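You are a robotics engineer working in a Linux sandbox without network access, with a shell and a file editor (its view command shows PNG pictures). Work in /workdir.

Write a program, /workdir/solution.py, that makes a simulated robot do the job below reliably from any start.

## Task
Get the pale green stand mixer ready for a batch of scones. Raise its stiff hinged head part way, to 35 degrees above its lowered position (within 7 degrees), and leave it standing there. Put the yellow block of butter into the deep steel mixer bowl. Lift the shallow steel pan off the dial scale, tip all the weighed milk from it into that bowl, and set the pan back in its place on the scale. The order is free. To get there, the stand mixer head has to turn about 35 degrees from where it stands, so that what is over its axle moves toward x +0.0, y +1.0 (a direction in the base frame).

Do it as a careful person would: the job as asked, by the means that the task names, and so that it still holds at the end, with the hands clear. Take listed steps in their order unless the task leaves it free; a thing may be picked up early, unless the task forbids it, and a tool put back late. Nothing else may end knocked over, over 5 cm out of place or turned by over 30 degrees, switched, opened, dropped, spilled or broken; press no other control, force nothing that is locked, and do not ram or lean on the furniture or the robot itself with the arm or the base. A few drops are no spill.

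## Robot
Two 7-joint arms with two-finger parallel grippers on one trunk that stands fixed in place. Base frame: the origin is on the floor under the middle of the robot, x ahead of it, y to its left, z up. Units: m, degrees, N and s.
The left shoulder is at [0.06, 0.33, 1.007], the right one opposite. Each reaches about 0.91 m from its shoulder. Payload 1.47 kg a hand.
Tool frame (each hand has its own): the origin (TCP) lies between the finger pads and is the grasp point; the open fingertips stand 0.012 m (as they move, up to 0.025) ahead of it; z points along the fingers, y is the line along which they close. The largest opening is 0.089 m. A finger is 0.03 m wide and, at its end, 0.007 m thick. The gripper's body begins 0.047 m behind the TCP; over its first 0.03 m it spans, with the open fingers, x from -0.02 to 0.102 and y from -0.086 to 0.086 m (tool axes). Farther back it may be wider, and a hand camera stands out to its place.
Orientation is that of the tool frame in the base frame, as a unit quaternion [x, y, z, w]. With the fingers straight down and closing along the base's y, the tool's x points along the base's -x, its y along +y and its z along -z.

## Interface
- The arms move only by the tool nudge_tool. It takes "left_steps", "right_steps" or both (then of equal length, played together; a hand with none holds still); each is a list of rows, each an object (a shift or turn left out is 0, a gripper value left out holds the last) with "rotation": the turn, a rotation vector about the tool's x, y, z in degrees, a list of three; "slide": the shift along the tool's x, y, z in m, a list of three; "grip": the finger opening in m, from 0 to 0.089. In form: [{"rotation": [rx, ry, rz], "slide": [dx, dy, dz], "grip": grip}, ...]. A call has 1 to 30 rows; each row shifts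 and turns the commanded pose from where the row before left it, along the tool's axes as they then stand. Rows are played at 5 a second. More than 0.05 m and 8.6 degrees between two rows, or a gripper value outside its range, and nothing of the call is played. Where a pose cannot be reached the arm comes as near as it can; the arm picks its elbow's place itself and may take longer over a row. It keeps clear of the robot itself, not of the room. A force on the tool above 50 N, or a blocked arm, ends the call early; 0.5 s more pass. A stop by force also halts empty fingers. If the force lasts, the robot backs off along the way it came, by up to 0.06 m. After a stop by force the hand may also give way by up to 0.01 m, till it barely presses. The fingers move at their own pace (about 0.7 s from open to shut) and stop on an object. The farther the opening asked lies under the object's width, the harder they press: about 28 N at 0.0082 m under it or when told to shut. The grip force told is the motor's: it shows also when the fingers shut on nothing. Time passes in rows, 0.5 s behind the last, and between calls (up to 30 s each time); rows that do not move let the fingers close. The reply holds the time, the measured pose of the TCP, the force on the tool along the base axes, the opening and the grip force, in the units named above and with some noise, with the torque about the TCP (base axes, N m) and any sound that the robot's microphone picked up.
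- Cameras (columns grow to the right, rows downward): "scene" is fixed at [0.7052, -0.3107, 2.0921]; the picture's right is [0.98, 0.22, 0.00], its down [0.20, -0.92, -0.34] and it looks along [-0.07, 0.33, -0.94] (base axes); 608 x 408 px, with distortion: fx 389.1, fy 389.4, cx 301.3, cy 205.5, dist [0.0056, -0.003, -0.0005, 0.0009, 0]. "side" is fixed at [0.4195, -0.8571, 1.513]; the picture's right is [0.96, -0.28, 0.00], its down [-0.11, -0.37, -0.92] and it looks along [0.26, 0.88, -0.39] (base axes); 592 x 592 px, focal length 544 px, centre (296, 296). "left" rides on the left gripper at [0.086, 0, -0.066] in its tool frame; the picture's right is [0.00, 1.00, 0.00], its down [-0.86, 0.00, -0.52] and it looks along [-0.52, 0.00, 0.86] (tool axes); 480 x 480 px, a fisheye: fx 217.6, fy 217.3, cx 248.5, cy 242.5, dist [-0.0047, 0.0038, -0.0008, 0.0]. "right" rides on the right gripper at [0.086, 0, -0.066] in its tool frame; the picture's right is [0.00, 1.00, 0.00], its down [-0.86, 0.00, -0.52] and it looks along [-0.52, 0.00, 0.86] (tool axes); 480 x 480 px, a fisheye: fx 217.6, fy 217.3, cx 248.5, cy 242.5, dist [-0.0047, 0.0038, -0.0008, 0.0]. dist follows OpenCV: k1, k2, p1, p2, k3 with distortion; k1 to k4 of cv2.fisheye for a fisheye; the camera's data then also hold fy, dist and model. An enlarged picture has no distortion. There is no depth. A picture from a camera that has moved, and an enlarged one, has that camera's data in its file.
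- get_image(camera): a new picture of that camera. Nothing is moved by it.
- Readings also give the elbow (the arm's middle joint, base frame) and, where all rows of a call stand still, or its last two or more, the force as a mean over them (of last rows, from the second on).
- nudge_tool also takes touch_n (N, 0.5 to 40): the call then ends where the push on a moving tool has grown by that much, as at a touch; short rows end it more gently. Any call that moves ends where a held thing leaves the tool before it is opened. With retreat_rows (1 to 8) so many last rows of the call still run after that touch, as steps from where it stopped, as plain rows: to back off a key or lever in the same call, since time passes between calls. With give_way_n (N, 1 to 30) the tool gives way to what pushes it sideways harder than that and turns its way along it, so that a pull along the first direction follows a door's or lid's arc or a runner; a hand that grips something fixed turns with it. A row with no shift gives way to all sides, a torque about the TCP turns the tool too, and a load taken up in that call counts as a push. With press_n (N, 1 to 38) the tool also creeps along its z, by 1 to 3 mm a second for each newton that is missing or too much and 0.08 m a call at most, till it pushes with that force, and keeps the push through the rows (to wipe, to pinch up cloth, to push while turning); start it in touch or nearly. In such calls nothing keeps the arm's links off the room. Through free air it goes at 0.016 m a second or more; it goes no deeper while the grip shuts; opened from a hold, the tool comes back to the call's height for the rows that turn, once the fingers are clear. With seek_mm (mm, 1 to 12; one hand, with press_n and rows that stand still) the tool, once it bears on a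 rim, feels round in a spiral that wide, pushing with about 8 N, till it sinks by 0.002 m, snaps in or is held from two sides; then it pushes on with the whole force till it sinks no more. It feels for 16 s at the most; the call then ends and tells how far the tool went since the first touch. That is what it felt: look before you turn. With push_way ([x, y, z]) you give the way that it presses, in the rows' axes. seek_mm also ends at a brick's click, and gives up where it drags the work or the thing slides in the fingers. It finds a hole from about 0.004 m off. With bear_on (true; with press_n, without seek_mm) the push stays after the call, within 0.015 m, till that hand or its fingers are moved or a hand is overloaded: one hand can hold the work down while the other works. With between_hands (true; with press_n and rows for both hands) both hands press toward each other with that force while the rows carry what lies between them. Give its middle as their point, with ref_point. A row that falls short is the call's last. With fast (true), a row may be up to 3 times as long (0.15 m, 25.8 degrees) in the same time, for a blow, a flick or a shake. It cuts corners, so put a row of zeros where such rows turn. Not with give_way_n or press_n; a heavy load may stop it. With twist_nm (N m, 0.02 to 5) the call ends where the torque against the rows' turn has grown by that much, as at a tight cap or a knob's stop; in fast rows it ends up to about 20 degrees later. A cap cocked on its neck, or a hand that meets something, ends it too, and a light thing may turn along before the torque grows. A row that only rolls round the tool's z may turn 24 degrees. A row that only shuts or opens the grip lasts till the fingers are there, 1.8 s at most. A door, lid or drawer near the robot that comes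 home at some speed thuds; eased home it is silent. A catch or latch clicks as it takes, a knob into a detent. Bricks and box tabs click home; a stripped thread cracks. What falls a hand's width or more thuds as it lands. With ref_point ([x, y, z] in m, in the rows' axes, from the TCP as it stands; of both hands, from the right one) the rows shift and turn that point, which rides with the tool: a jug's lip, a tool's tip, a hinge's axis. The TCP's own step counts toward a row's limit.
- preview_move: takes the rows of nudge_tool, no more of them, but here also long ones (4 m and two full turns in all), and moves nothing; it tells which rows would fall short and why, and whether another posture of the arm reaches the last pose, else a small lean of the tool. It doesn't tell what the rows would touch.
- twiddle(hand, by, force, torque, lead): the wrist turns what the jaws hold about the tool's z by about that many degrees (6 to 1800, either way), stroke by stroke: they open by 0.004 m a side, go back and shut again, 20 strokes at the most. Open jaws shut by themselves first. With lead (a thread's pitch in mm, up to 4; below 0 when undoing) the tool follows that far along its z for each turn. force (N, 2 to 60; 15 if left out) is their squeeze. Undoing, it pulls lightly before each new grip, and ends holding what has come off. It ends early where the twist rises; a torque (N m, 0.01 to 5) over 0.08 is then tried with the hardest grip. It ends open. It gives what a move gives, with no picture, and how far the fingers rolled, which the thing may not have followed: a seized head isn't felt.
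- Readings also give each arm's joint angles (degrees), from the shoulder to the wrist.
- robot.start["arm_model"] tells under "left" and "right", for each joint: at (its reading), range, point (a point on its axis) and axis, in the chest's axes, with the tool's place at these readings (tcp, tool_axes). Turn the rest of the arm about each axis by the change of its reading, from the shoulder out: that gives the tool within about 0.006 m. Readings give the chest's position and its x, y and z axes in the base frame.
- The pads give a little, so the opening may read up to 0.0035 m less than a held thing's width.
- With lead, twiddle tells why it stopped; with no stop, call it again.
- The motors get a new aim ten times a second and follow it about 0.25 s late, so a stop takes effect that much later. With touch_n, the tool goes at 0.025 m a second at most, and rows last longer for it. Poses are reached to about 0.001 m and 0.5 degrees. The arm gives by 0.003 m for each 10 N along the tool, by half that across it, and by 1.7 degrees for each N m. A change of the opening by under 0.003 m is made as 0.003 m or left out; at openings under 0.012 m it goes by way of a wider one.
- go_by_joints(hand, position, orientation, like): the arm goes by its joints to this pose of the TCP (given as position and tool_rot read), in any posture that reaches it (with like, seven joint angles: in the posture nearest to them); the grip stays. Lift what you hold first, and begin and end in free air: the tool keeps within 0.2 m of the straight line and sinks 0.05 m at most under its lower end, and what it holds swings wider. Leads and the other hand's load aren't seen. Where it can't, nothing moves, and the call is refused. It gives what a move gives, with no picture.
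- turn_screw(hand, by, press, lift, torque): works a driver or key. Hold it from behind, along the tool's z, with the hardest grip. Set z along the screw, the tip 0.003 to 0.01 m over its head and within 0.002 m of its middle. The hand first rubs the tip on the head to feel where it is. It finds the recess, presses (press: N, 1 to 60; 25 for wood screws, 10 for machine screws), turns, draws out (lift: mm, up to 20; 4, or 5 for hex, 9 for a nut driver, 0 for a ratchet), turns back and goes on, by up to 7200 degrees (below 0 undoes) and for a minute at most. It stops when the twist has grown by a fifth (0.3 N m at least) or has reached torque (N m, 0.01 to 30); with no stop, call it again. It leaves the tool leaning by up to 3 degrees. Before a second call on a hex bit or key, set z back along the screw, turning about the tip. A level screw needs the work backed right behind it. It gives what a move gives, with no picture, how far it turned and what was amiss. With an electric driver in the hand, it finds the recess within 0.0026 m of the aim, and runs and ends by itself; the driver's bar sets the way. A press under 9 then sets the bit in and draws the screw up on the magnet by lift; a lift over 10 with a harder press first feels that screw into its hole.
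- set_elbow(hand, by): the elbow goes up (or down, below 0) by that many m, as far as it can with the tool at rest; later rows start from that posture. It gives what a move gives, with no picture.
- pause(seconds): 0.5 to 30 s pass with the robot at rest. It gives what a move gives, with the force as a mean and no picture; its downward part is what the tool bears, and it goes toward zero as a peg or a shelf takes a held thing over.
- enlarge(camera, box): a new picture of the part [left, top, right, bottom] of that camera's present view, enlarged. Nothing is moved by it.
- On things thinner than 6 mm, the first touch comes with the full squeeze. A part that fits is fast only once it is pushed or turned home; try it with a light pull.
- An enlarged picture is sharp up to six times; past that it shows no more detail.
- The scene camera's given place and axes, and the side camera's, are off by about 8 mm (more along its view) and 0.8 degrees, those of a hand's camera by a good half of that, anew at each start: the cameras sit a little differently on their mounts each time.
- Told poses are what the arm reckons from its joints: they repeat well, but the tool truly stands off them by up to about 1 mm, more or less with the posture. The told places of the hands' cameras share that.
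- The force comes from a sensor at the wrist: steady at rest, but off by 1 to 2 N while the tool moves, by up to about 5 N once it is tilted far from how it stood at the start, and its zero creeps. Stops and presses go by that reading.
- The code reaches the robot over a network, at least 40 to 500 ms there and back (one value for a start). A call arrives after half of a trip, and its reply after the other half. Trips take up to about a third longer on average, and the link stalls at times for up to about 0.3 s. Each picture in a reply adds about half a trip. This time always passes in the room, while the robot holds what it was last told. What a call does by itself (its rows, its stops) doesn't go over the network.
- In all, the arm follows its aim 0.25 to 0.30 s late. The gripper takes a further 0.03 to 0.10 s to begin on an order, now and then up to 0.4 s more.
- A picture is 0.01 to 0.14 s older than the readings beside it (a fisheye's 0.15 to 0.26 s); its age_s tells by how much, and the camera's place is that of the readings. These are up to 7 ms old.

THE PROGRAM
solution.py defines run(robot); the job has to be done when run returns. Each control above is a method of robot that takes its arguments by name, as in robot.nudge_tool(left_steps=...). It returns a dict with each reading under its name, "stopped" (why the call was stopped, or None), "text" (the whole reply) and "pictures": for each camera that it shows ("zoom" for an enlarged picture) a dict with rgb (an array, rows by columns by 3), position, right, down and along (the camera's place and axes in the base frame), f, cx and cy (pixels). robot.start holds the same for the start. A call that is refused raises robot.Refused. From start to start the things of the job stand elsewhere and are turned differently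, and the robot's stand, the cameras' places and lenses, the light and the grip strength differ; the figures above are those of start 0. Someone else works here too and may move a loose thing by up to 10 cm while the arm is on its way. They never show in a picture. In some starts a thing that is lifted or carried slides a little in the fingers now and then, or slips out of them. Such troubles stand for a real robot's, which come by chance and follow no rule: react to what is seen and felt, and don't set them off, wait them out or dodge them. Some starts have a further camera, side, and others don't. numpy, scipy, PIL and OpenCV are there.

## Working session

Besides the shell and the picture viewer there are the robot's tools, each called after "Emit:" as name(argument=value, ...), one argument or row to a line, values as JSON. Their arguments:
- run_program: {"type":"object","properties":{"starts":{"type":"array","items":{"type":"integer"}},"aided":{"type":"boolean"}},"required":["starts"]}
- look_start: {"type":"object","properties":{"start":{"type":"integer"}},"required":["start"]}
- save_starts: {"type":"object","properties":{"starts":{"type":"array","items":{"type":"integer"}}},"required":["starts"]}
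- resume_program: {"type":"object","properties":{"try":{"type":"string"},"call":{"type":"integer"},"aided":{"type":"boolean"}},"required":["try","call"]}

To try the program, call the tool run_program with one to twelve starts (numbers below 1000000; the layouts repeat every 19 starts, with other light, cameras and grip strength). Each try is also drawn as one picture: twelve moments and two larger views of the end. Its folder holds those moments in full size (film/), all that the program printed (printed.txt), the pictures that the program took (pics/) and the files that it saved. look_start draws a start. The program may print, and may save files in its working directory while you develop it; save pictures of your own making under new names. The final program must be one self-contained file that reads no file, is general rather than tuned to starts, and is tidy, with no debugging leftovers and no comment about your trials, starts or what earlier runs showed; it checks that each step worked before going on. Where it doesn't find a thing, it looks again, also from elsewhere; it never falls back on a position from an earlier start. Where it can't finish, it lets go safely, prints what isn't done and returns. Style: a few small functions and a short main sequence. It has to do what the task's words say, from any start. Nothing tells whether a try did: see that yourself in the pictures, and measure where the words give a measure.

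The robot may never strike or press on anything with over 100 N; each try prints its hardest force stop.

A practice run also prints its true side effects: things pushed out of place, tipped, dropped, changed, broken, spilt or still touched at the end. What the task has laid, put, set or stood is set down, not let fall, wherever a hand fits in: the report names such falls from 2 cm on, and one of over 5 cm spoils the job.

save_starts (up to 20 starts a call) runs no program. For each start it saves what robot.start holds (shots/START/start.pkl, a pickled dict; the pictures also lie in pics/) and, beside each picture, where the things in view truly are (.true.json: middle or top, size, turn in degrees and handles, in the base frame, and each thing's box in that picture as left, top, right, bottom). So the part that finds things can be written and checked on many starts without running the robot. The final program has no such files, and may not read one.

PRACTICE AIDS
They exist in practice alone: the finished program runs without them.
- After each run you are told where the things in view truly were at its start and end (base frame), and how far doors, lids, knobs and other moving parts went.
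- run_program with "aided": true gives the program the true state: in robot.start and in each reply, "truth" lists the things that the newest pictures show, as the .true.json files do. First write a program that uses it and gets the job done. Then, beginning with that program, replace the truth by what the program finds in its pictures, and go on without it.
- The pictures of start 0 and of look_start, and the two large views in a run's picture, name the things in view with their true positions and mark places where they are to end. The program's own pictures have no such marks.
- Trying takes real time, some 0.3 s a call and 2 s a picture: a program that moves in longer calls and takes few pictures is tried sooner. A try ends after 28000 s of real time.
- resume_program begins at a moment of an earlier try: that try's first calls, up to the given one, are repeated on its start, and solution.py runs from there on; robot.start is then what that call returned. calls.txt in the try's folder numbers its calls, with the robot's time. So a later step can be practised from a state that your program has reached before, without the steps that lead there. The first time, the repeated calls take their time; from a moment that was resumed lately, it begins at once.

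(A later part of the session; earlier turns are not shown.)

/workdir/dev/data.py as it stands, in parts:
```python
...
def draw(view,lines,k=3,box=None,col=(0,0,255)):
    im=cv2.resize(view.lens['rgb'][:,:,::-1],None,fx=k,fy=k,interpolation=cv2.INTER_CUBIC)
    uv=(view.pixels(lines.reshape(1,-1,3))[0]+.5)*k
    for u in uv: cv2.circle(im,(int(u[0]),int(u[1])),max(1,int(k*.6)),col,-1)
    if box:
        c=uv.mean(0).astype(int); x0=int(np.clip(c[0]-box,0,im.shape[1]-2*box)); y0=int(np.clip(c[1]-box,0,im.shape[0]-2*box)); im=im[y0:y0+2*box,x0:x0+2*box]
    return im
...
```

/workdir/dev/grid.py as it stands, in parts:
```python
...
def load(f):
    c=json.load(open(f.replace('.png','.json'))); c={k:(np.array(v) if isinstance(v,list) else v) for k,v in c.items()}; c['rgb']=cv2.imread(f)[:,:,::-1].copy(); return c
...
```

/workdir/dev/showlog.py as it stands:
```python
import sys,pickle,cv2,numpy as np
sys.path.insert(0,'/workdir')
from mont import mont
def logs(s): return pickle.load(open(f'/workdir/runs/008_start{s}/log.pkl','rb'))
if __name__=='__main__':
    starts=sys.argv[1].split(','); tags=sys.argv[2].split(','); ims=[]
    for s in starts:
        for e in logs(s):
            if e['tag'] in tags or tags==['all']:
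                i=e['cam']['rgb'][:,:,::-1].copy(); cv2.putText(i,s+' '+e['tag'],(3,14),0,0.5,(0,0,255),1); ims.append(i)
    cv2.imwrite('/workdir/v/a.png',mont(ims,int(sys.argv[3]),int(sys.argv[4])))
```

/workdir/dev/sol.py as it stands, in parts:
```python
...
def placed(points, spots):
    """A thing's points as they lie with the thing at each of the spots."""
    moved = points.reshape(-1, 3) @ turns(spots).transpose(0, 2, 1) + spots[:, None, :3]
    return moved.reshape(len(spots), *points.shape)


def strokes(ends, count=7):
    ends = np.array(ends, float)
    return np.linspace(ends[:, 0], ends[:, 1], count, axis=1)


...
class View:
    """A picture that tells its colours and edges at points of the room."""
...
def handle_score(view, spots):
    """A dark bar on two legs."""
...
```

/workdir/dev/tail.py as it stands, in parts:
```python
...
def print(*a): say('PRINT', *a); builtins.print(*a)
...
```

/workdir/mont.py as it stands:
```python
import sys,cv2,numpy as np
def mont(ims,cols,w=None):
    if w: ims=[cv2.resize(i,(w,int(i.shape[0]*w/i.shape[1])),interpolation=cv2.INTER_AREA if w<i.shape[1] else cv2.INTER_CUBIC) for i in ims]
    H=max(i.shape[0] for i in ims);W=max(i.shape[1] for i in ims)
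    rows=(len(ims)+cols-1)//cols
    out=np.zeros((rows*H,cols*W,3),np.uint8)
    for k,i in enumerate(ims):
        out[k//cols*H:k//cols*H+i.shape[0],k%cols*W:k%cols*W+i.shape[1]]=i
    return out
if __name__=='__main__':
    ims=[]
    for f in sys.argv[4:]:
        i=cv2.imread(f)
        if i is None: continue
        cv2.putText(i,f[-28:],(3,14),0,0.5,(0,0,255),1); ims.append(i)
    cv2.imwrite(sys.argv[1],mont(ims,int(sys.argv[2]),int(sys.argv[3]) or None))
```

```bash
cd /workdir && cat dev/sol.py
```

```text
"""Ready a stand mixer: raise its head, put the butter into the bowl, pour the milk in after it.

The overhead camera finds each thing roughly; a hand's camera then fixes it from close by.
A spot is (x, y, z, yaw, pitch, roll) in m and degrees; a pose is a 4 x 4 matrix.
"""
from collections import namedtuple

import cv2
import numpy as np
from scipy.spatial.transform import Rotation

UP = np.array([0.0, 0.0, 1.0])
SHOULDER = np.array([0.06, -0.33, 1.007])
LENS_PLACE = np.array([0.086, 0.0, -0.066])
LENS_AXES = np.array([[0, 1, 0], [-0.8561, 0, -0.5168], [-0.5168, 0, 0.8561]]).T

COUNTER = 0.9
BUTTER_SIZE = np.array([0.1, 0.055, 0.036])
BOWL_RADIUS, PAN_RADIUS = 0.099, 0.1375
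HINGE = np.array([0.301, 0.0, -0.055])  # from the handle of the lowered head
HEAD_ANGLE = 35

# Lab colours with their tolerances.
YELLOW = (75, 1, 45), (35, 10, 14)
PALE_GREEN = (78, -9, 18), (22, 6, 14)
DARK = (15, 0, 5), (22, 20, 20)
GREY = (40, 0, 8), (30, 10, 16)
WHITE = (92, -2, 16), (18, 10, 18)


class Trouble(Exception):
    """A step did not work out."""


# ---------------------------------------------------------------- geometry

def turns(spots):
    return Rotation.from_euler("ZYX", spots[..., 3:], degrees=True).as_matrix()


def frame(x=0.0, y=0.0, z=0.0, yaw=0.0, pitch=0.0, roll=0.0):
    pose = np.eye(4)
    pose[:3, :3], pose[:3, 3] = turns(np.array([x, y, z, yaw, pitch, roll], float)), (x, y, z)
    return pose


def spot_of(pose):
    return np.r_[pose[:3, 3], Rotation.from_matrix(pose[:3, :3]).as_euler("ZYX", degrees=True)]


def difference(start, end):
    """The shift and the turn (a rotation vector in degrees) from one pose to another, in the first one's axes."""
    step = np.linalg.inv(start) @ end
    return step[:3, 3], Rotation.from_matrix(step[:3, :3]).as_rotvec(degrees=True)


def between(start, end, part):
    shift, turn = difference(start, end)
    step = frame(*part * shift)
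    step[:3, :3] = Rotation.from_rotvec(part * turn, degrees=True).as_matrix()
    return start @ step


def eased(count):
    part = np.arange(1, count + 1) / count
    return part - np.sin(2 * np.pi * part) / (2 * np.pi)


def bearing(spot):
    """The direction from the right shoulder to a spot, in degrees."""
    return np.degrees(np.arctan2(spot[1] - SHOULDER[1], spot[0] - SHOULDER[0]))


def from_above(x, y, z, yaw):
    """The right hand pointing down, leaning outward only as far as its reach demands."""
    out = bearing((x, y))
    for lean in range(45):
        pose = frame(x, y, z, out, -lean) @ frame(yaw=yaw - out, roll=180)
        wrist = (np.linalg.inv(pose) @ [*SHOULDER, 1])[:3] + 0.247 * UP
        if np.hypot(wrist[2], np.hypot(*wrist[:2]) - 0.076) < 0.625:
            break
    return pose


def placed(points, spots):
    """A thing's points as they lie with the thing at each of the spots."""
    moved = points.reshape(-1, 3) @ turns(spots).transpose(0, 2, 1) + spots[:, None, :3]
    return moved.reshape(len(spots), *points.shape)


def strokes(ends, count=7):
    ends = np.array(ends, float)
    return np.linspace(ends[:, 0], ends[:, 1], count, axis=1)


def ring(radius, z=0.0, count=49):
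    angle = np.linspace(0, 2 * np.pi, count)
    return np.stack([radius * np.cos(angle), radius * np.sin(angle), np.full(count, z)], 1)[None]


def unit(vectors):
    return vectors / np.linalg.norm(vectors, axis=-1, keepdims=True)


# ---------------------------------------------------------------- seeing

class View:
    """A picture that tells its colours and edges at points of the room."""

    def __init__(self, picture, lens_error=(0, 0, 0), origin=np.eye(4)):
        self.lens = picture
        self.axes = origin[:3, :3].T @ np.array([picture[axis] for axis in ("right", "down", "along")]).T
        self.eye = origin[:3, :3].T @ (picture["position"] - origin[:3, 3]) + self.axes @ lens_error
        lab = cv2.cvtColor(np.float32(picture["rgb"]) / 255, cv2.COLOR_RGB2LAB)
        self.lab = cv2.GaussianBlur(lab, (0, 0), 0.8)
        dx, dy = (cv2.Sobel(self.lab, -1, *order, scale=1 / 8) for order in ((1, 0), (0, 1)))
        xx, yy, xy = (dx * dx).sum(2), (dy * dy).sum(2), (dx * dy).sum(2)
        edges = np.dstack([yy - xx, -2 * xy]) / (xx + yy + 4)[..., None]  # cos and sin of twice their direction
        self.edges = (cv2.GaussianBlur(edges, (0, 0), 0.8) + cv2.GaussianBlur(edges, (0, 0), 3)) / 2

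    def pixels(self, points):
        x, y, z = np.moveaxis((points - self.eye) @ self.axes, -1, 0)
        lens, off_axis = self.lens, np.hypot(x, y) + 1e-9
        ray = np.arctan2(off_axis, z)
        if lens.get("model") != "fisheye":
            ray = np.tan(np.minimum(ray, 1.1))
        k1, k2 = lens.get("dist", (0, 0))[:2]
        scale = lens["f"] * ray * (1 + k1 * ray ** 2 + k2 * ray ** 4) / off_axis
        return np.float32(np.stack([lens["cx"] - 0.5 + scale * x, lens["cy"] - 0.5 + scale * y], -1))

    def likeness(self, points, colour):
        """For each trial, how much its points show the colour: 0 to 1."""
        lab = cv2.remap(self.lab, self.pixels(points.reshape(len(points), -1, 3)), None, cv2.INTER_LINEAR)
        return np.exp(-(((lab - np.float32(colour[0])) / np.float32(colour[1])) ** 2).sum(-1)).mean(1)

    def outline(self, lines):
        """For each trial, how well edges run along its lines: 0 to 1."""
        uv = self.pixels(lines)
        step = np.diff(uv, axis=2).reshape(len(uv), -1, 2)
        middle = (uv[:, :, 1:] + uv[:, :, :-1]).reshape(step.shape) / 2
        seen = cv2.remap(self.edges, middle, None, cv2.INTER_LINEAR)
        twice = 2 * np.arctan2(step[..., 1], step[..., 0])
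        return (seen[..., 0] * np.cos(twice) + seen[..., 1] * np.sin(twice)).mean(1)


def search(score, centre, reach, count=20000):
    """The best-scoring numbers within reach of the centre, and their score."""
    random, reach = np.random.default_rng(0), np.array(reach, float)
    trials = centre + reach * random.uniform(-1, 1, (count, len(reach)))
    step = 1.5 * reach / count ** (1 / np.count_nonzero(reach))
    for _ in range(12):
        scores = score(trials)
        best = trials[np.argsort(-scores)[:20]]
        trials = np.r_[best, np.repeat(best, 20, 0) + step * random.normal(size=(400, len(reach)))]
        trials, step = np.clip(trials, centre - reach, centre + reach), 0.72 * step
    return best[0], scores.max()


def fingers_score(view, errors, width):
    """How well the hand's own fingertips match if its camera is off its mount by these errors."""
    tip = np.sqrt(0.055 ** 2 - (width / 2 - 0.009) ** 2) - 0.030
    corners = np.array([[15, 7, -14], [15, 7, 0], [15, 0.8, 0], [-15, 0.8, 0], [-15, 0.8, -34]]) / 1000
    finger = strokes(np.stack([corners[:-1], corners[1:]], 1), 8) + [0, width / 2, tip]
    seen = (np.r_[finger, finger * [1, -1, 1]] - LENS_PLACE) @ LENS_AXES
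    return view.outline(view.eye + (seen - errors[:, None, None]) @ view.axes.T)


def head_score(view, spots):
    """The lowered head from above: a pale green top with dark vents at its rear. Its origin is the handle."""
    vents = placed(strokes([[(x, -0.035, 0.06), (x, 0.035, 0.06)] for x in (0.24, 0.265, 0.29)]), spots)
    sides = placed(strokes([[(0.1, y, 0.058), (0.32, y, 0.058)] for y in (-0.058, 0.058)]), spots)
    top = placed(strokes([[(0.05, y, 0.06), (0.325, y, 0.06)] for y in (-0.048, 0.048)]), spots)
    ends = placed(strokes([[(x, -0.03, 0.06), (x, 0.03, 0.06)] for x in (0.05, 0.12, 0.21, 0.325)], 3), spots)
    green = (view.likeness(top, PALE_GREEN) + view.likeness(ends, PALE_GREEN) - view.likeness(vents, PALE_GREEN)) / 2
    return (view.outline(vents) + view.outline(sides)) / 4 + green / 2


def handle_score(view, spots):
    """A dark bar on two legs."""
    bar = [[(0, 0, 0), (0, y, 0)] for y in (-0.03, 0.03)] + [[(0.006, y, 0), (0.026, y, 0)] for y in (-0.035, 0.035)]
    middle = placed(strokes(bar), spots)
    across = unit(np.cross(np.gradient(middle, axis=2), middle - view.eye))
    edges, beside = (np.concatenate([middle + gap * across, middle - gap * across], 1) for gap in (0.0052, 0.011))
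    ends = placed(strokes([[(x, y, -0.002), (x, y, 0.002)] for x, y in ((0.002, -0.039), (0.027, 0.039))], 3), spots)
    return 0.3 * view.outline(edges) + 0.2 * view.outline(ends) + (view.likeness(middle, DARK) - view.likeness(beside, DARK)) / 2


def butter_score(view, spots):
    """A yellow block. A side that faces the camera is outlined at its foot, the others at their top."""
    half = BUTTER_SIZE / 2 - 0.0015
    corners = np.array([[1, 1, 0], [-1, 1, 0], [-1, -1, 0], [1, -1, 0], [1, 1, 0]]) * half
    sides = placed(strokes(np.stack([corners[:-1], corners[1:]], 1), 11)[:, 1:-1], spots)
    outward = unit(sides[:, :, 4:5] - spots[:, None, None, :3])
    facing = np.sign((outward * (view.eye - sides[:, :, 4:5])).sum(-1, keepdims=True))
    edges = sides - facing * half[2] * UP
    inside, outside = (view.likeness(edges[:, :, ::2] + gap * outward, YELLOW) for gap in (-0.008, 0.008))
    return (view.outline(edges) + inside - outside) / 2


def bowl_score(view, spots):
    """A rim round a grey wall."""
    wall = placed(ring(0.085, -0.01, 13), spots)
    return 0.75 * view.outline(placed(ring(BOWL_RADIUS), spots)) + (view.likeness(wall, GREY) - view.likeness(wall, WHITE)) / 4


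def pan_score(view, spots):
    """A rim round a light floor."""
    floor = placed(ring(0.06, -0.03, 13), spots)
    return 0.75 * view.outline(placed(ring(PAN_RADIUS), spots)) + view.likeness(floor, WHITE) / 4


# Of each thing: its height, how far from a guess to seek it, and the least score that counts as seen.
Thing = namedtuple("Thing", "name score height reach least")
HEAD = Thing("mixer head", head_score, COUNTER + 0.287, (0.06, 0.06, 0, 180, 0, 0), 0.5)
HANDLE = Thing("handle", handle_score, HEAD.height, (0.06, 0.06, 0.005, 0, 0, 0), 0.48)
BUTTER = Thing("butter", butter_score, COUNTER + 0.018, (0.05, 0.05, 0, 20, 0, 0), 0.36)
BOWL = Thing("bowl", bowl_score, COUNTER + 0.15, (0.14, 0.14, 0, 0, 0, 0), 0.38)
PAN = Thing("pan", pan_score, COUNTER + 0.268, (0.06, 0.06, 0.01, 0, 0, 0), 0.28)


def find(view, thing, guess, reach=None):
    """The spot of a thing near a guess, or None."""
    spot, score = search(lambda spots: thing.score(view, spots), guess, reach or thing.reach)
    return spot if score > thing.least else None


# ---------------------------------------------------------------- moving

class Hand:
    """One arm with its fingers and its camera."""

    def __init__(self, robot, side):
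        self.robot, self.side, self.finger_views = robot, side, []
        self.note(robot.start)
        self.aim = self.home = self.pose
        self.calibrate(robot.start["pictures"][side])

    def note(self, reply):
        self.pose = frame(*reply[self.side + "_position"])
        self.pose[:3, :3] = Rotation.from_quat(reply[self.side + "_tool_rot"]).as_matrix()
        self.width, self.squeeze = reply[self.side + "_width"], reply[self.side + "_gripper_force"]
        self.load = -reply[self.side + "_contact_force"][2]

    @property
    def holding(self):
        return self.squeeze > 1.5 and self.width > 0.003

    def calibrate(self, picture):
        """Work out how far the camera sits off its mount from where it shows the fingers."""
        self.finger_views.append((View(picture), self.width))
        self.lens_error, _ = search(lambda errors: sum(fingers_score(view, errors, width) for view, width in self.finger_views),
                                    0, (0.018, 0.018, 0.03), 8000)

    def rest(self, seconds=0.5):
        self.note(self.robot.pause(seconds=seconds))

    def look(self, origin=np.eye(4)):
        self.rest()
        picture = self.robot.get_image(camera=self.side)["pictures"][self.side]
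        if len(self.finger_views) < 3 and self.squeeze < 1:
            self.calibrate(picture)
        return View(picture, self.lens_error, origin)

    def play(self, rows, **limits):
        reply = self.robot.nudge_tool(**{self.side + "_steps": rows}, **limits)
        self.note(reply)
        if reply["stopped"]:
            self.aim = self.pose
        return reply["stopped"]

    def grip(self, width):
        self.play([{"grip": float(width)}, {}, {}])

    def rows(self, poses):
        way = [self.aim]
        for end in poses:
            shift, turn = difference(way[-1], end)
            count = int(max(np.linalg.norm(shift) / 0.04, np.linalg.norm(turn) / 8)) + 1
            way += [between(way[-1], end, (row + 1) / count) for row in range(count)]
        steps = [difference(start, end) for start, end in zip(way, way[1:])]
        return [{"slide": shift.tolist(), "rotation": turn.tolist()} for shift, turn in steps]

    def move(self, *poses, **limits):
        """Go through the poses. With touch_n, tell whether a touch ended the move."""
        rows = self.rows(poses)
        for first in range(0, len(rows), 30):
            stopped = self.play(rows[first:first + 30], **limits)
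            if stopped and not limits:
                raise Trouble(stopped)
            if stopped:
                return True
        self.aim = poses[-1]
        shift, turn = difference(self.pose, self.aim)
        if np.linalg.norm(shift) > 0.008 or np.linalg.norm(turn) > 3:
            raise Trouble(f"the {self.side} arm cannot reach that far")
        self.aim = self.pose
        return False

    def glide(self, end):
        """Go straight to a pose, starting and stopping gently."""
        shift, turn = difference(self.aim, end)
        count = min(30, int(max(np.linalg.norm(shift) / 0.02, np.linalg.norm(turn) / 5)) + 6)
        self.move(*[between(self.aim, end, part) for part in eased(count)])


STANDBY = from_above(0.42, -0.3, 1.2, 30)
LOOKOUTS = from_above(0.33, -0.4, 1.25, 90), from_above(0.5, -0.15, 1.25, 30), STANDBY


def locate(hand, thing):
    """Seek a thing all over the counter: with the fixed cameras, else with the hand out of their way and looking itself."""
    robot = hand.robot
    middle, reach = (0.65, 0, thing.height, 0, 0, 0), (0.4, 0.6, 0, 180 if thing.reach[3] else 0, 0, 0)
    for lookout in (None, *LOOKOUTS):
        if lookout is not None:
            hand.glide(lookout)
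        for camera in ("scene",) if lookout is None else ("scene", hand.side, "side"):
            if camera in robot.start["pictures"]:
                view = hand.look() if camera == hand.side else View(robot.get_image(camera=camera)["pictures"][camera])
                spot, score = search(lambda spots: thing.score(view, spots), np.array(middle), reach, 32000)
                if score > max(thing.least, 0.45):
                    return spot
    raise Trouble(f"the {thing.name} is nowhere to be seen")


def home_in(hand, thing, spot, approach, gaps):
    """Close in on a thing, fixing its spot anew at each gap. Back off and start over if it has moved."""
    for _ in range(5):
        for gap in gaps:
            if gap == gaps[0]:
                hand.glide(approach(spot, gap))
            elif hand.move(approach(spot, gap), touch_n=5):
                break
            seen = find(hand.look(), thing, spot)
            if gap == gaps[0] and seen is None:
                raise Trouble(f"the {thing.name} is not where it was")
            if seen is None or np.linalg.norm(seen[:2] - spot[:2]) > 0.015 or abs(seen[3] - spot[3]) > 6:
                spot = seen if gap == gaps[0] else spot
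                break
            spot = seen
        else:
            return spot
    raise Trouble(f"the {thing.name} cannot be approached")


# ---------------------------------------------------------------- the mixer head

HANDLE_GRIP = frame(-0.006, 0.013, 0, -145, 0, -90)


def swung(handle, angle):
    """The handle's pose with the head raised by an angle."""
    return frame(*handle) @ frame(*HINGE, pitch=angle) @ frame(*-HINGE)


def before_handle(handle, gap):
    return frame(z=gap / 2) @ frame(*handle) @ HANDLE_GRIP @ frame(z=-gap)


def swing_head(hand, handle, angle):
    """Take the handle loosely between the fingers, swing it from its angle to the wanted one, and measure the result."""
    hand.glide(swung(handle, angle) @ HANDLE_GRIP @ frame(z=-0.06))
    try:
        if not hand.move(swung(handle, angle) @ HANDLE_GRIP, touch_n=8):
            hand.grip(0.02)
            sweep = HEAD_ANGLE - angle + np.sign(HEAD_ANGLE - angle)  # one degree takes up the play
            hand.move(*[swung(handle, angle + part * sweep) @ HANDLE_GRIP for part in eased(24)])
    finally:
        hand.grip(0.05)
        hand.glide(hand.aim @ frame(z=-0.06))
    angles = np.arange(-2, 52, 0.25)
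    scores = handle_score(hand.look(), np.array([spot_of(swung(handle, angle)) for angle in angles]))
    return angles[scores.argmax()] if scores.max() > 0.3 else 0.0


def raise_head(hand, scout):
    handle, angle = locate(scout, HEAD), 0.0
    hand.grip(0.05)
    hand.glide(before_handle(handle, 0.13) @ frame(0.045, 0, -0.065))
    try:
        handle = home_in(hand, HANDLE, handle, before_handle, (0.13, 0.08))
        for _ in range(3):
            angle = swing_head(hand, handle, angle)
            if abs(angle - HEAD_ANGLE) < 3:
                return
        raise Trouble(f"the head stands at {angle:.0f} degrees")
    finally:
        hand.glide(hand.aim @ frame(0.045, 0, -0.14))
        hand.glide(hand.home)


# ---------------------------------------------------------------- the butter

def over_butter(butter, gap):
    x, y, z = (frame(*butter) @ [-0.015, 0, 0.008, 1])[:3]
    return from_above(x, y, z + gap, butter[3])


def over_bowl(bowl, gap):
    """Set back from the bowl's axis, so that the camera fits in too."""
    x, y, z = (frame(*bowl[:3], bearing(bowl)) @ [-0.023, 0, 0, 1])[:3]
    return from_above(x, y, z + gap, bearing(bowl))


def roomier_way(butter, bowl, pan):
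    """Of the two ways round that the hand can take the butter, the one with room for its camera."""
    def merit(yaw):
        camera = (frame(*butter[:3], yaw) @ [0.095, 0, 0, 1])[:2]
        room = min(np.linalg.norm(camera - bowl[:2]) - 0.14, np.linalg.norm(camera - pan[:2]) - 0.15, 0.04)
        return room - abs(yaw - 30) / 10000
    return max((yaw for yaw in butter[3] + np.arange(-360, 361, 180) if abs(yaw - 30) < 140), key=merit)


def rise(hand):
    x, y, z, yaw = spot_of(hand.aim)[:4]
    hand.move(*[from_above(x, y, z + part * (1.15 - z), yaw) for part in eased(14)])


def take_butter(hand, butter):
    """Butter is soft: the fingers close in small steps, only until they hold."""
    hand.grip(0.089)
    butter = home_in(hand, BUTTER, butter, over_butter, (0.19, 0.04, 0))
    for width in BUTTER_SIZE[1] + 0.0084 - 0.0031 * np.arange(6):
        hand.grip(width)
        if hand.squeeze > 3:
            break
    rise(hand)
    if not hand.holding:
        raise Trouble("the butter is not in the hand")
    return butter


def set_down(hand, approach, spot, lowest):
    """Lower what the hand holds until it is borne, and tell at which gap."""
    hand.move(*[approach(spot, gap) for gap in np.linspace(hand.aim[2, 3] - approach(spot, 0)[2, 3], lowest, 8)[1:]], touch_n=3)
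    return hand.pose[2, 3] - approach(spot, 0)[2, 3]


def lay_in_bowl(hand, bowl):
    for _ in range(3):
        bowl = home_in(hand, BOWL, bowl, over_bowl, (0.11, 0.045))
        if set_down(hand, over_bowl, bowl, -0.12) < -0.072:
            hand.grip(0.066)
            return bowl
        rise(hand)
    raise Trouble("the way into the bowl is blocked")


def put_butter(hand):
    bowl, butter, pan = (locate(hand, thing) for thing in (BOWL, BUTTER, PAN))
    if np.linalg.norm(butter[:2] - bowl[:2]) < 0.07:
        return
    butter[3] = roomier_way(butter, bowl, pan)
    hand.glide(STANDBY)
    try:
        butter = take_butter(hand, butter)
        bowl = lay_in_bowl(hand, bowl)
        rise(hand)
        if find(hand.look(), BUTTER, bowl - [0, 0, 0.11, 0, 0, 0], (0.05, 0.05, 0.02, 90, 0, 0)) is None:
            raise Trouble("the butter is not seen in the bowl")
    finally:
        if hand.holding:
            rise(hand)
            hand.glide(over_butter(butter, 0.19))
            set_down(hand, over_butter, butter, -0.003)
            hand.grip(0.075)
        rise(hand)
        hand.glide(STANDBY)


# ---------------------------------------------------------------- the milk

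PAN_GRIP = frame(-0.131, 0, -0.005, pitch=46) @ frame(yaw=90, roll=90)
POUR_WAY, POUR_TILT = 85, 68
LIP = frame(yaw=55) @ frame(x=PAN_RADIUS)


def before_pan(pan, gap):
    return frame(z=1.75 * max(gap - 0.06, 0)) @ frame(*pan) @ PAN_GRIP @ frame(z=-gap)


def pouring(bowl, tilt):
    """The pan's pose with its lip over the middle of the bowl; the lip sinks as the pan tilts."""
    height = np.interp(tilt, (0, 10, 35), (0.15, 0.06, 0.018))
    return frame(*bowl[:2], bowl[2] + height, POUR_WAY) @ frame(x=-0.005, pitch=tilt) @ np.linalg.inv(LIP)


def grip_on_pan(hand):
    """The hand's pose as seen from the pan, which may have slid in the fingers."""
    if not hand.holding:
        raise Trouble("the pan is not in the hand")
    view, pinch = hand.look(hand.pose @ np.linalg.inv(PAN_GRIP)), PAN_GRIP[:3, 3]

    def middles(slides):
        return np.c_[slides[:, :3] + pinch - turns(slides) @ pinch, slides[:, 3:]]

    slide, score = search(lambda slides: pan_score(view, middles(slides)), 0, (0.015, 0, 0.006, 18, 12, 18), 30000)
    return np.linalg.inv(frame(*middles(slide[None])[0])) @ PAN_GRIP if score > PAN.least else PAN_GRIP


def take_pan(hand, pan):
    hand.grip(0.04)
    pan = home_in(hand, PAN, pan, before_pan, (0.1, 0.06, 0))
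    for width in (0.025, 0.018, 0.013, 0):
        hand.grip(width)
    return pan


def tip_pan(hand, bowl):
    grip = grip_on_pan(hand)
    bowl = home_in(hand, BOWL, bowl, lambda bowl, gap: frame(0, gap, gap) @ pouring(bowl, 0) @ grip, (0.035,))
    grip = grip_on_pan(hand)
    hand.move(*[between(hand.aim, pouring(bowl, 10) @ grip, part) for part in eased(18)])
    try:
        hand.move(*[pouring(bowl, 10 + part * (POUR_TILT - 10)) @ grip for part in eased(30)])
        grip = grip_on_pan(hand)
        if (hand.pose @ np.linalg.inv(grip))[2, 2] > np.cos(np.radians(POUR_TILT - 5)):
            hand.glide(pouring(bowl, POUR_TILT) @ grip)
        hand.rest(2)
    finally:
        tilt = np.degrees(np.arccos((hand.aim @ np.linalg.inv(grip))[2, 2]))
        hand.move(*[pouring(bowl, (1 - part) * tilt) @ grip for part in eased(20)])


def return_pan(hand, place):
    """Set the pan down in its place, let go and draw the hand back."""
    for _ in range(2 if hand.holding else 0):
        grip = grip_on_pan(hand)
        hand.glide(frame(z=0.04) @ frame(*place) @ grip)
    hand.rest()
    load = hand.load
    if hand.holding:
        hand.move(frame(z=-0.006) @ frame(*place) @ grip, touch_n=3)
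    hand.grip(0.04)
    hand.glide(hand.aim @ frame(z=-0.06))
    hand.glide(before_pan(place, 0.1))
    return load


def pour_milk(hand):
    bowl, pan = (locate(hand, thing) for thing in (BOWL, PAN))
    pan[3] = bearing(pan) + 10
    try:
        place = take_pan(hand, pan)
        try:
            hand.glide(frame(z=0.04) @ hand.aim)
            hand.rest()
            full = hand.load
            tip_pan(hand, bowl)
        finally:
            empty = return_pan(hand, place)
        print("poured", full - empty, find(hand.look(), PAN, place, (0.04, 0.04, 0.015, 0, 8, 8)) - place)
    finally:
        hand.glide(STANDBY)


def attempt(name, job, *hands):
    for _ in range(3):
        try:
            return job(*hands)
        except (Trouble, hands[0].robot.Refused) as trouble:
            why = trouble
            print(name, why)
    print(f"Not done: {name} ({why})")


def run(robot):
    left, right = Hand(robot, "left"), Hand(robot, "right")
    attempt("raising the mixer head", raise_head, left, right)
    attempt("putting the butter into the bowl", put_butter, right)
    attempt("pouring the milk into the bowl", pour_milk, right)
```

```bash
cd /workdir && cat dev/tail.py && cat dev/data.py && ls runs dev v | head -120
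```

```text
# ---- development logging
import builtins, pickle, sys, traceback
OUT = open('out.txt', 'w'); LOG = []; NOW = dict(truth={}, t=0)
np.set_printoptions(precision=3, suppress=True, linewidth=200)
def say(*a): builtins.print('%6.1f' % NOW['t'], *a, file=OUT, flush=True)
def print(*a): say('PRINT', *a); builtins.print(*a)
def caller(): return '<'.join(f.name for f in traceback.extract_stack()[::-1] if f.name in STEPS)[:60]
STEPS = {k for k, v in list(globals().items()) if callable(v) and getattr(v, '__module__', 0) == __name__} - {'run', 'attempt', 'search', 'say', 'caller', 'print'}
class Spy:
    def __init__(s, robot): s.robot = robot; s.start = robot.start; s.Refused = robot.Refused; s.last = {}; s.see(robot.start)
    def see(s, r):
        NOW['t'] = r.get('t', NOW['t'])
        if 'right_position' in r: NOW['r'] = r
        for t in r.get('truth', []):
            n = t['name']; NOW['truth'][n] = t
            if n in ('butter', 'mixer bowl', 'scale pan', 'stand mixer') and 'right_position' in r:
                c = np.array(t['centre']); p = np.array(r['right_position']); held = r['right_gripper_force'] > 1.5 and np.linalg.norm(c - p) < (0.17 if n == 'scale pan' else .06) and n in ('butter', 'scale pan')
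                v = (c - p) @ Rotation.from_quat(r['right_tool_rot']).as_matrix() if held else c
                if n in s.last and s.last[n][0] == held and np.linalg.norm(v - s.last[n][1]) > 0.004: say('  **', n, 'in hand' if held else 'world', s.last[n][1], '->', v, 'yaw', t['yaw'], 'tilt', t.get('tilt'), 'tcp', p)
                s.last[n] = held, v
    def __getattr__(s, name):
        def call(**kw):
            r = getattr(s.robot, name)(**kw); s.see(r)
            if name == 'nudge_tool':
                h = 'left' if 'left_steps' in kw else 'right'; rows = kw[h + '_steps']
                say('  ', caller(), len(rows), rows[0].get('grip', ''), 'at', r[h + '_position'], 'F', r[h + '_contact_force'], 'w', r[h + '_width'], r[h + '_gripper_force'], 'q', np.round(r[h + '_joint angles']).astype(int).tolist(), r['stopped'] or '', 'SHORT' * ('short' in r['text']), [l for l in r['text'].split('\n') if 'sound' in l or 'heard' in l] or '')
            if name == 'get_image': LOG.append(dict(tag=caller(), cam=r['pictures'][kw['camera']], truth=dict(NOW['truth']), r={k: v for k, v in NOW['r'].items() if k not in ('pictures', 'truth', 'text')}, t=NOW['t']))
            return r
        return call
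def true_spot(name):
    T = NOW['truth']
    try:
        if name in ('mixer head', 'handle'):
            h = T['stand mixer head']; b = np.cross(h['axis'], UP); return np.r_[h['handles'][0], np.degrees(np.arctan2(b[1], b[0]))]
        t = T[{'butter': 'butter', 'bowl': 'mixer bowl', 'pan': 'scale pan'}[name]]; c = np.array(t['centre']); a = np.radians(t['yaw'])
        if name == 'bowl': return np.r_[c + [-.0185 * np.cos(a), -.0185 * np.sin(a), .075], 0]
        return np.r_[c + [0, 0, .021 * (name == 'pan')], t['yaw']]
    except KeyError: return np.zeros(4)
_search = search
def search(score, centre, reach, *a):
    x, sc = _search(score, centre, reach, *a); f = sys._getframe(1); thing = f.f_locals.get('thing')
    if thing:
        e = (x[:4] - true_spot(thing.name)) * [1000, 1000, 1000, 1]; e[3] = (e[3] + 90) % 180 - 90 if thing.name not in ('pan', 'bowl') else 0
        say('SEE', caller(), thing.name, x, 'err', e.round(1), 'score %.2f' % sc)
    else: say('FIT', f.f_code.co_name, x * ([1000] * 3 + [1] * (len(x) - 3)), 'score %.2f' % sc, NOW['truth'].get('scale pan', {}).get('tilt'))
    if LOG: LOG[-1].setdefault('fits', []).append((thing and thing.name, x, sc))
    return x, sc
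_run = run
def run(robot):
    try: _run(Spy(robot))
    except Exception: say(traceback.format_exc()); raise
    finally: pickle.dump(LOG, open('log.pkl', 'wb'))
import sys,time,glob,json,os; sys.path.insert(0,'/workdir/dev')
from showlog import *
from sol import *
np.set_printoptions(precision=1,suppress=True,linewidth=220)
STARTS=[0,1,5,7,8,11,14,15,17,18]
def scene(s):
    S=pickle.load(open(f'/workdir/shots/{s}/start.pkl','rb')); T={}
    for f in glob.glob(f'/workdir/shots/{s}/pics/*.true.json'):
        for t in json.load(open(f))['things']: T[t['name']]=t
    return S,T
def hand_views(s):
    L=logs(s); out={}; err={}
    for h,tags in(('L',['L0','L1']),('R',['R0','R1'])):
        vs=[(View(e['cam']),e['w']) for e in L if e['tag'] in tags]
        err[h]=search(lambda t:np.mean([fingers_score(v,t,w) for v,w in vs],0),0,[.016,.016,.028],6000)[0]
    for e in L:
        e['view']=View(e['cam'],err[e['tag'][0]]) if e['tag'][0] in 'LR' else View(e['cam']); out[e['tag']]=e
    return out
def draw(view,lines,k=3,box=None,col=(0,0,255)):
    im=cv2.resize(view.lens['rgb'][:,:,::-1],None,fx=k,fy=k,interpolation=cv2.INTER_CUBIC)
    uv=(view.pixels(lines.reshape(1,-1,3))[0]+.5)*k
    for u in uv: cv2.circle(im,(int(u[0]),int(u[1])),max(1,int(k*.6)),col,-1)
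    if box:
        c=uv.mean(0).astype(int); x0=int(np.clip(c[0]-box,0,im.shape[1]-2*box)); y0=int(np.clip(c[1]-box,0,im.shape[0]-2*box)); im=im[y0:y0+2*box,x0:x0+2*box]
    return im
def bowlc(T):
    b=T['mixer bowl']; c=np.array(b['centre']); a=np.radians(b['yaw']); return np.array([c[0]-0.0185*np.cos(a),c[1]-0.0185*np.sin(a),1.05])
def second(f,centre,reach,best,far):
    g=lambda t: f(t)-(np.linalg.norm(t[:,:2]-best[:2],axis=1)<far)
    return search(g,centre,reach,30000)[1]
dev:
data.py
e1.py
e2.py
e3.py
e4.py
e5.py
e6.py
e7.py
e8.py
grid.py
kin.py
lib0.py
per.py
reach.py
showlog.py
sol.py
t1.py
t10.py
t2.py
t3.py
t4.py
t5.py
t6.py
t7.py
t8.py
t9.py
tail.py
x1.py

runs:
002_start0
003_start0
004_start0
005_start0
006_start0
006_start11
007_start0
007_start11
007_start2
007_start3
008_start0
008_start1
008_start11
008_start14
008_start15
008_start17
008_start18
008_start5
008_start7
008_start8
009_start14
009_start15
009_start7
009_start8
010_start0
011_start0

v:
a.png
b.png
```

```bash
cd /workdir && cat dev/showlog.py; ls runs/011_start0; grep -E "SEE|FIT|PRINT" runs/011_start0/out.txt | head -24; cat start0/pics/000_scene.true.json 2>/dev/null | head -c 2500; cat shots/0/pics/*scene*.true.json | head -c 3000
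```

```text
import sys,pickle,cv2,numpy as np
sys.path.insert(0,'/workdir')
from mont import mont
def logs(s): return pickle.load(open(f'/workdir/runs/008_start{s}/log.pkl','rb'))
if __name__=='__main__':
    starts=sys.argv[1].split(','); tags=sys.argv[2].split(','); ims=[]
    for s in starts:
        for e in logs(s):
            if e['tag'] in tags or tags==['all']:
                i=e['cam']['rgb'][:,:,::-1].copy(); cv2.putText(i,s+' '+e['tag'],(3,14),0,0.5,(0,0,255),1); ims.append(i)
    cv2.imwrite('/workdir/v/a.png',mont(ims,int(sys.argv[3]),int(sys.argv[4])))
calls.txt
film
film.png
log.pkl
out.txt
pics
printed.txt
solution.py
   0.0 FIT calibrate [ 3.307 -1.568  5.411] score 0.49 0
   0.0 FIT calibrate [ 1.327 -1.943  6.343] score 0.65 0
   0.0 SEE locate<raise_head mixer head [ 0.544  0.129  1.187 90.074  0.     0.   ] err [  0.4 -24.9  -1.    0.1] score 0.80
  14.7 FIT calibrate [ 3.325 -1.78   5.075] score 1.01 0
  14.7 SEE find<home_in<raise_head handle [ 0.545  0.154  1.187 90.074  0.     0.   ] err [ 0.6 -0.3 -0.7  0.1] score 0.64
  18.4 FIT calibrate [ 3.304 -1.899  4.852] score 1.51 0
  18.4 SEE find<home_in<raise_head handle [ 0.546  0.157  1.187 90.074  0.     0.   ] err [ 2.3  2.9 -1.4  0.1] score 0.58
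  23.1 SEE find<home_in<raise_head handle [ 0.56   0.174  1.182 90.074  0.     0.   ] err [16.2 19.9 -5.7  0.1] score 0.52
  26.9 SEE find<home_in<raise_head handle [ 0.546  0.157  1.186 90.074  0.     0.   ] err [ 1.9  2.8 -1.5  0.1] score 0.59
  31.3 SEE find<home_in<raise_head handle [ 0.561  0.175  1.182 90.074  0.     0.   ] err [16.7 21.3 -5.9  0.1] score 0.52
  35.1 SEE find<home_in<raise_head handle [ 0.546  0.156  1.187 90.074  0.     0.   ] err [ 1.6  2.4 -1.3  0.1] score 0.59
  39.5 SEE find<home_in<raise_head handle [ 0.561  0.175  1.182 90.074  0.     0.   ] err [16.9 21.4 -6.2  0.1] score 0.51
  43.3 SEE find<home_in<raise_head handle [ 0.545  0.155  1.187 90.074  0.     0.   ] err [ 1.3  1.1 -1.4  0.1] score 0.61
  47.7 SEE find<home_in<raise_head handle [ 0.561  0.176  1.182 90.074  0.     0.   ] err [17.1 21.5 -5.9  0.1] score 0.52
  60.4 PRINT raising the mixer head the handle cannot be approached
  60.4 SEE locate<raise_head mixer head [ 0.544  0.129  1.187 90.026  0.     0.   ] err [  0.1 -25.   -1.    0. ] score 0.80
  74.5 SEE find<home_in<raise_head handle [ 0.544  0.152  1.188 90.026  0.     0.   ] err [-0.1 -1.6  0.   0. ] score 0.62
  78.0 SEE find<home_in<raise_head handle [ 0.545  0.156  1.186 90.026  0.     0.   ] err [ 1.3  2.  -1.7  0. ] score 0.61
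  82.6 SEE find<home_in<raise_head handle [ 0.56   0.174  1.182 90.026  0.     0.   ] err [16.4 20.4 -5.5  0. ] score 0.52
  86.3 SEE find<home_in<raise_head handle [ 0.546  0.156  1.187 90.026  0.     0.   ] err [ 1.5  2.  -1.4  0. ] score 0.61
  90.8 SEE find<home_in<raise_head handle [ 0.56   0.175  1.182 90.026  0.     0.   ] err [16.3 20.9 -5.7  0. ] score 0.53
  94.5 SEE find<home_in<raise_head handle [ 0.546  0.157  1.186 90.026  0.     0.   ] err [ 2.   2.7 -2.1  0. ] score 0.61
  98.9 SEE find<home_in<raise_head handle [ 0.561  0.175  1.182 90.026  0.     0.   ] err [16.8 21.5 -5.9  0. ] score 0.52
 102.7 SEE find<home_in<raise_head handle [ 0.546  0.157  1.186 90.026  0.     0.   ] err [ 2.2  2.9 -1.7  0. ] score 0.60
{"time_s": 0.0, "things": [{"name": "stand mixer head", "centre": [0.544, 0.33, 1.186], "handles": [[0.544, 0.154, 1.188]], "moves": "turns", "axis": [-1.0, 0.0, 0.0], "pivot": [0.545, 0.455, 1.133], "now": -0.0, "shut_open": [0.0, 50.0], "box": [260, 35, 326, 157]}, {"name": "butter", "centre": [0.726, -0.314, 0.918], "size": [0.1, 0.055, 0.036], "yaw": 32.0, "tilt": 0, "foot_top_z": [0.9, 0.936], "box": [288, 342, 327, 373]}, {"name": "mixer bowl", "centre": [0.528, 0.027, 0.975], "size": [0.237, 0.2, 0.15], "yaw": -178.0, "tilt": 0, "foot_top_z": [0.9, 1.05], "handles": [[0.416, 0.023, 1.0]], "box": [227, 183, 307, 254]}, {"name": "scale pan", "centre": [0.872, -0.038, 1.147], "size": [0.278, 0.271, 0.046], "yaw": -180.0, "tilt": 0, "foot_top_z": [1.124, 1.169], "box": [334, 198, 452, 313]}, {"name": "stand mixer speed dial", "centre": [0.617, 0.405, 1.189], "handles": [[0.616, 0.405, 1.189]], "moves": "turns", "axis": [-1.0, 0.0, 0.0], "pivot": [0.606, 0.405, 1.189], "now": 0.0, "shut_open": [0.0, 120.0], "box": [321, 73, 332, 86]}, {"name": "stand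 mixer beater", "centre": [0.545, 0.25, 1.032], "moves": "turns", "axis": [0.0, 0.0, 1.0], "pivot": [0.545, 0.25, 1.088], "now": 0.0, "shut_open": [0.0, 180.0], "box": [276, 149, 308, 162]}, {"name": "stand mixer", "centre": [0.545, 0.32, 1.013], "size": [0.254, 0.35, 0.224], "yaw": 0.0, "tilt": 0, "foot_top_z": [0.9, 1.125], "box": [249, 95, 338, 201]}]}
```

```bash
cd /workdir && cat > dev/t11.py <<'EOF'
from data import *
L=pickle.load(open('/workdir/runs/011_start0/log.pkl','rb'))
ims=[]
for e in L[1:4]:
    v=View(e['cam'],np.array([3.3,-1.9,4.9])/1000)
    h=e['truth']['stand mixer head']; sp=np.r_[h['handles'][0],90,0,0]
    bar = [[(0, 0, 0), (0, y, 0)] for y in (-0.03, 0.03)] + [[(0.006, y, 0), (0.026, y, 0)] for y in (-0.035, 0.035)]
    ims.append(draw(v,placed(strokes(bar),sp[None]),3,300))
    print(e['tag'], handle_score(v,sp[None]))
cv2.imwrite('/workdir/v/a.png',mont(ims,3,600))
EOF
cd dev && python3 t11.py
```

```text
home_in<raise_head [0.6]
home_in<raise_head [0.6]
home_in<raise_head [0.4]
```

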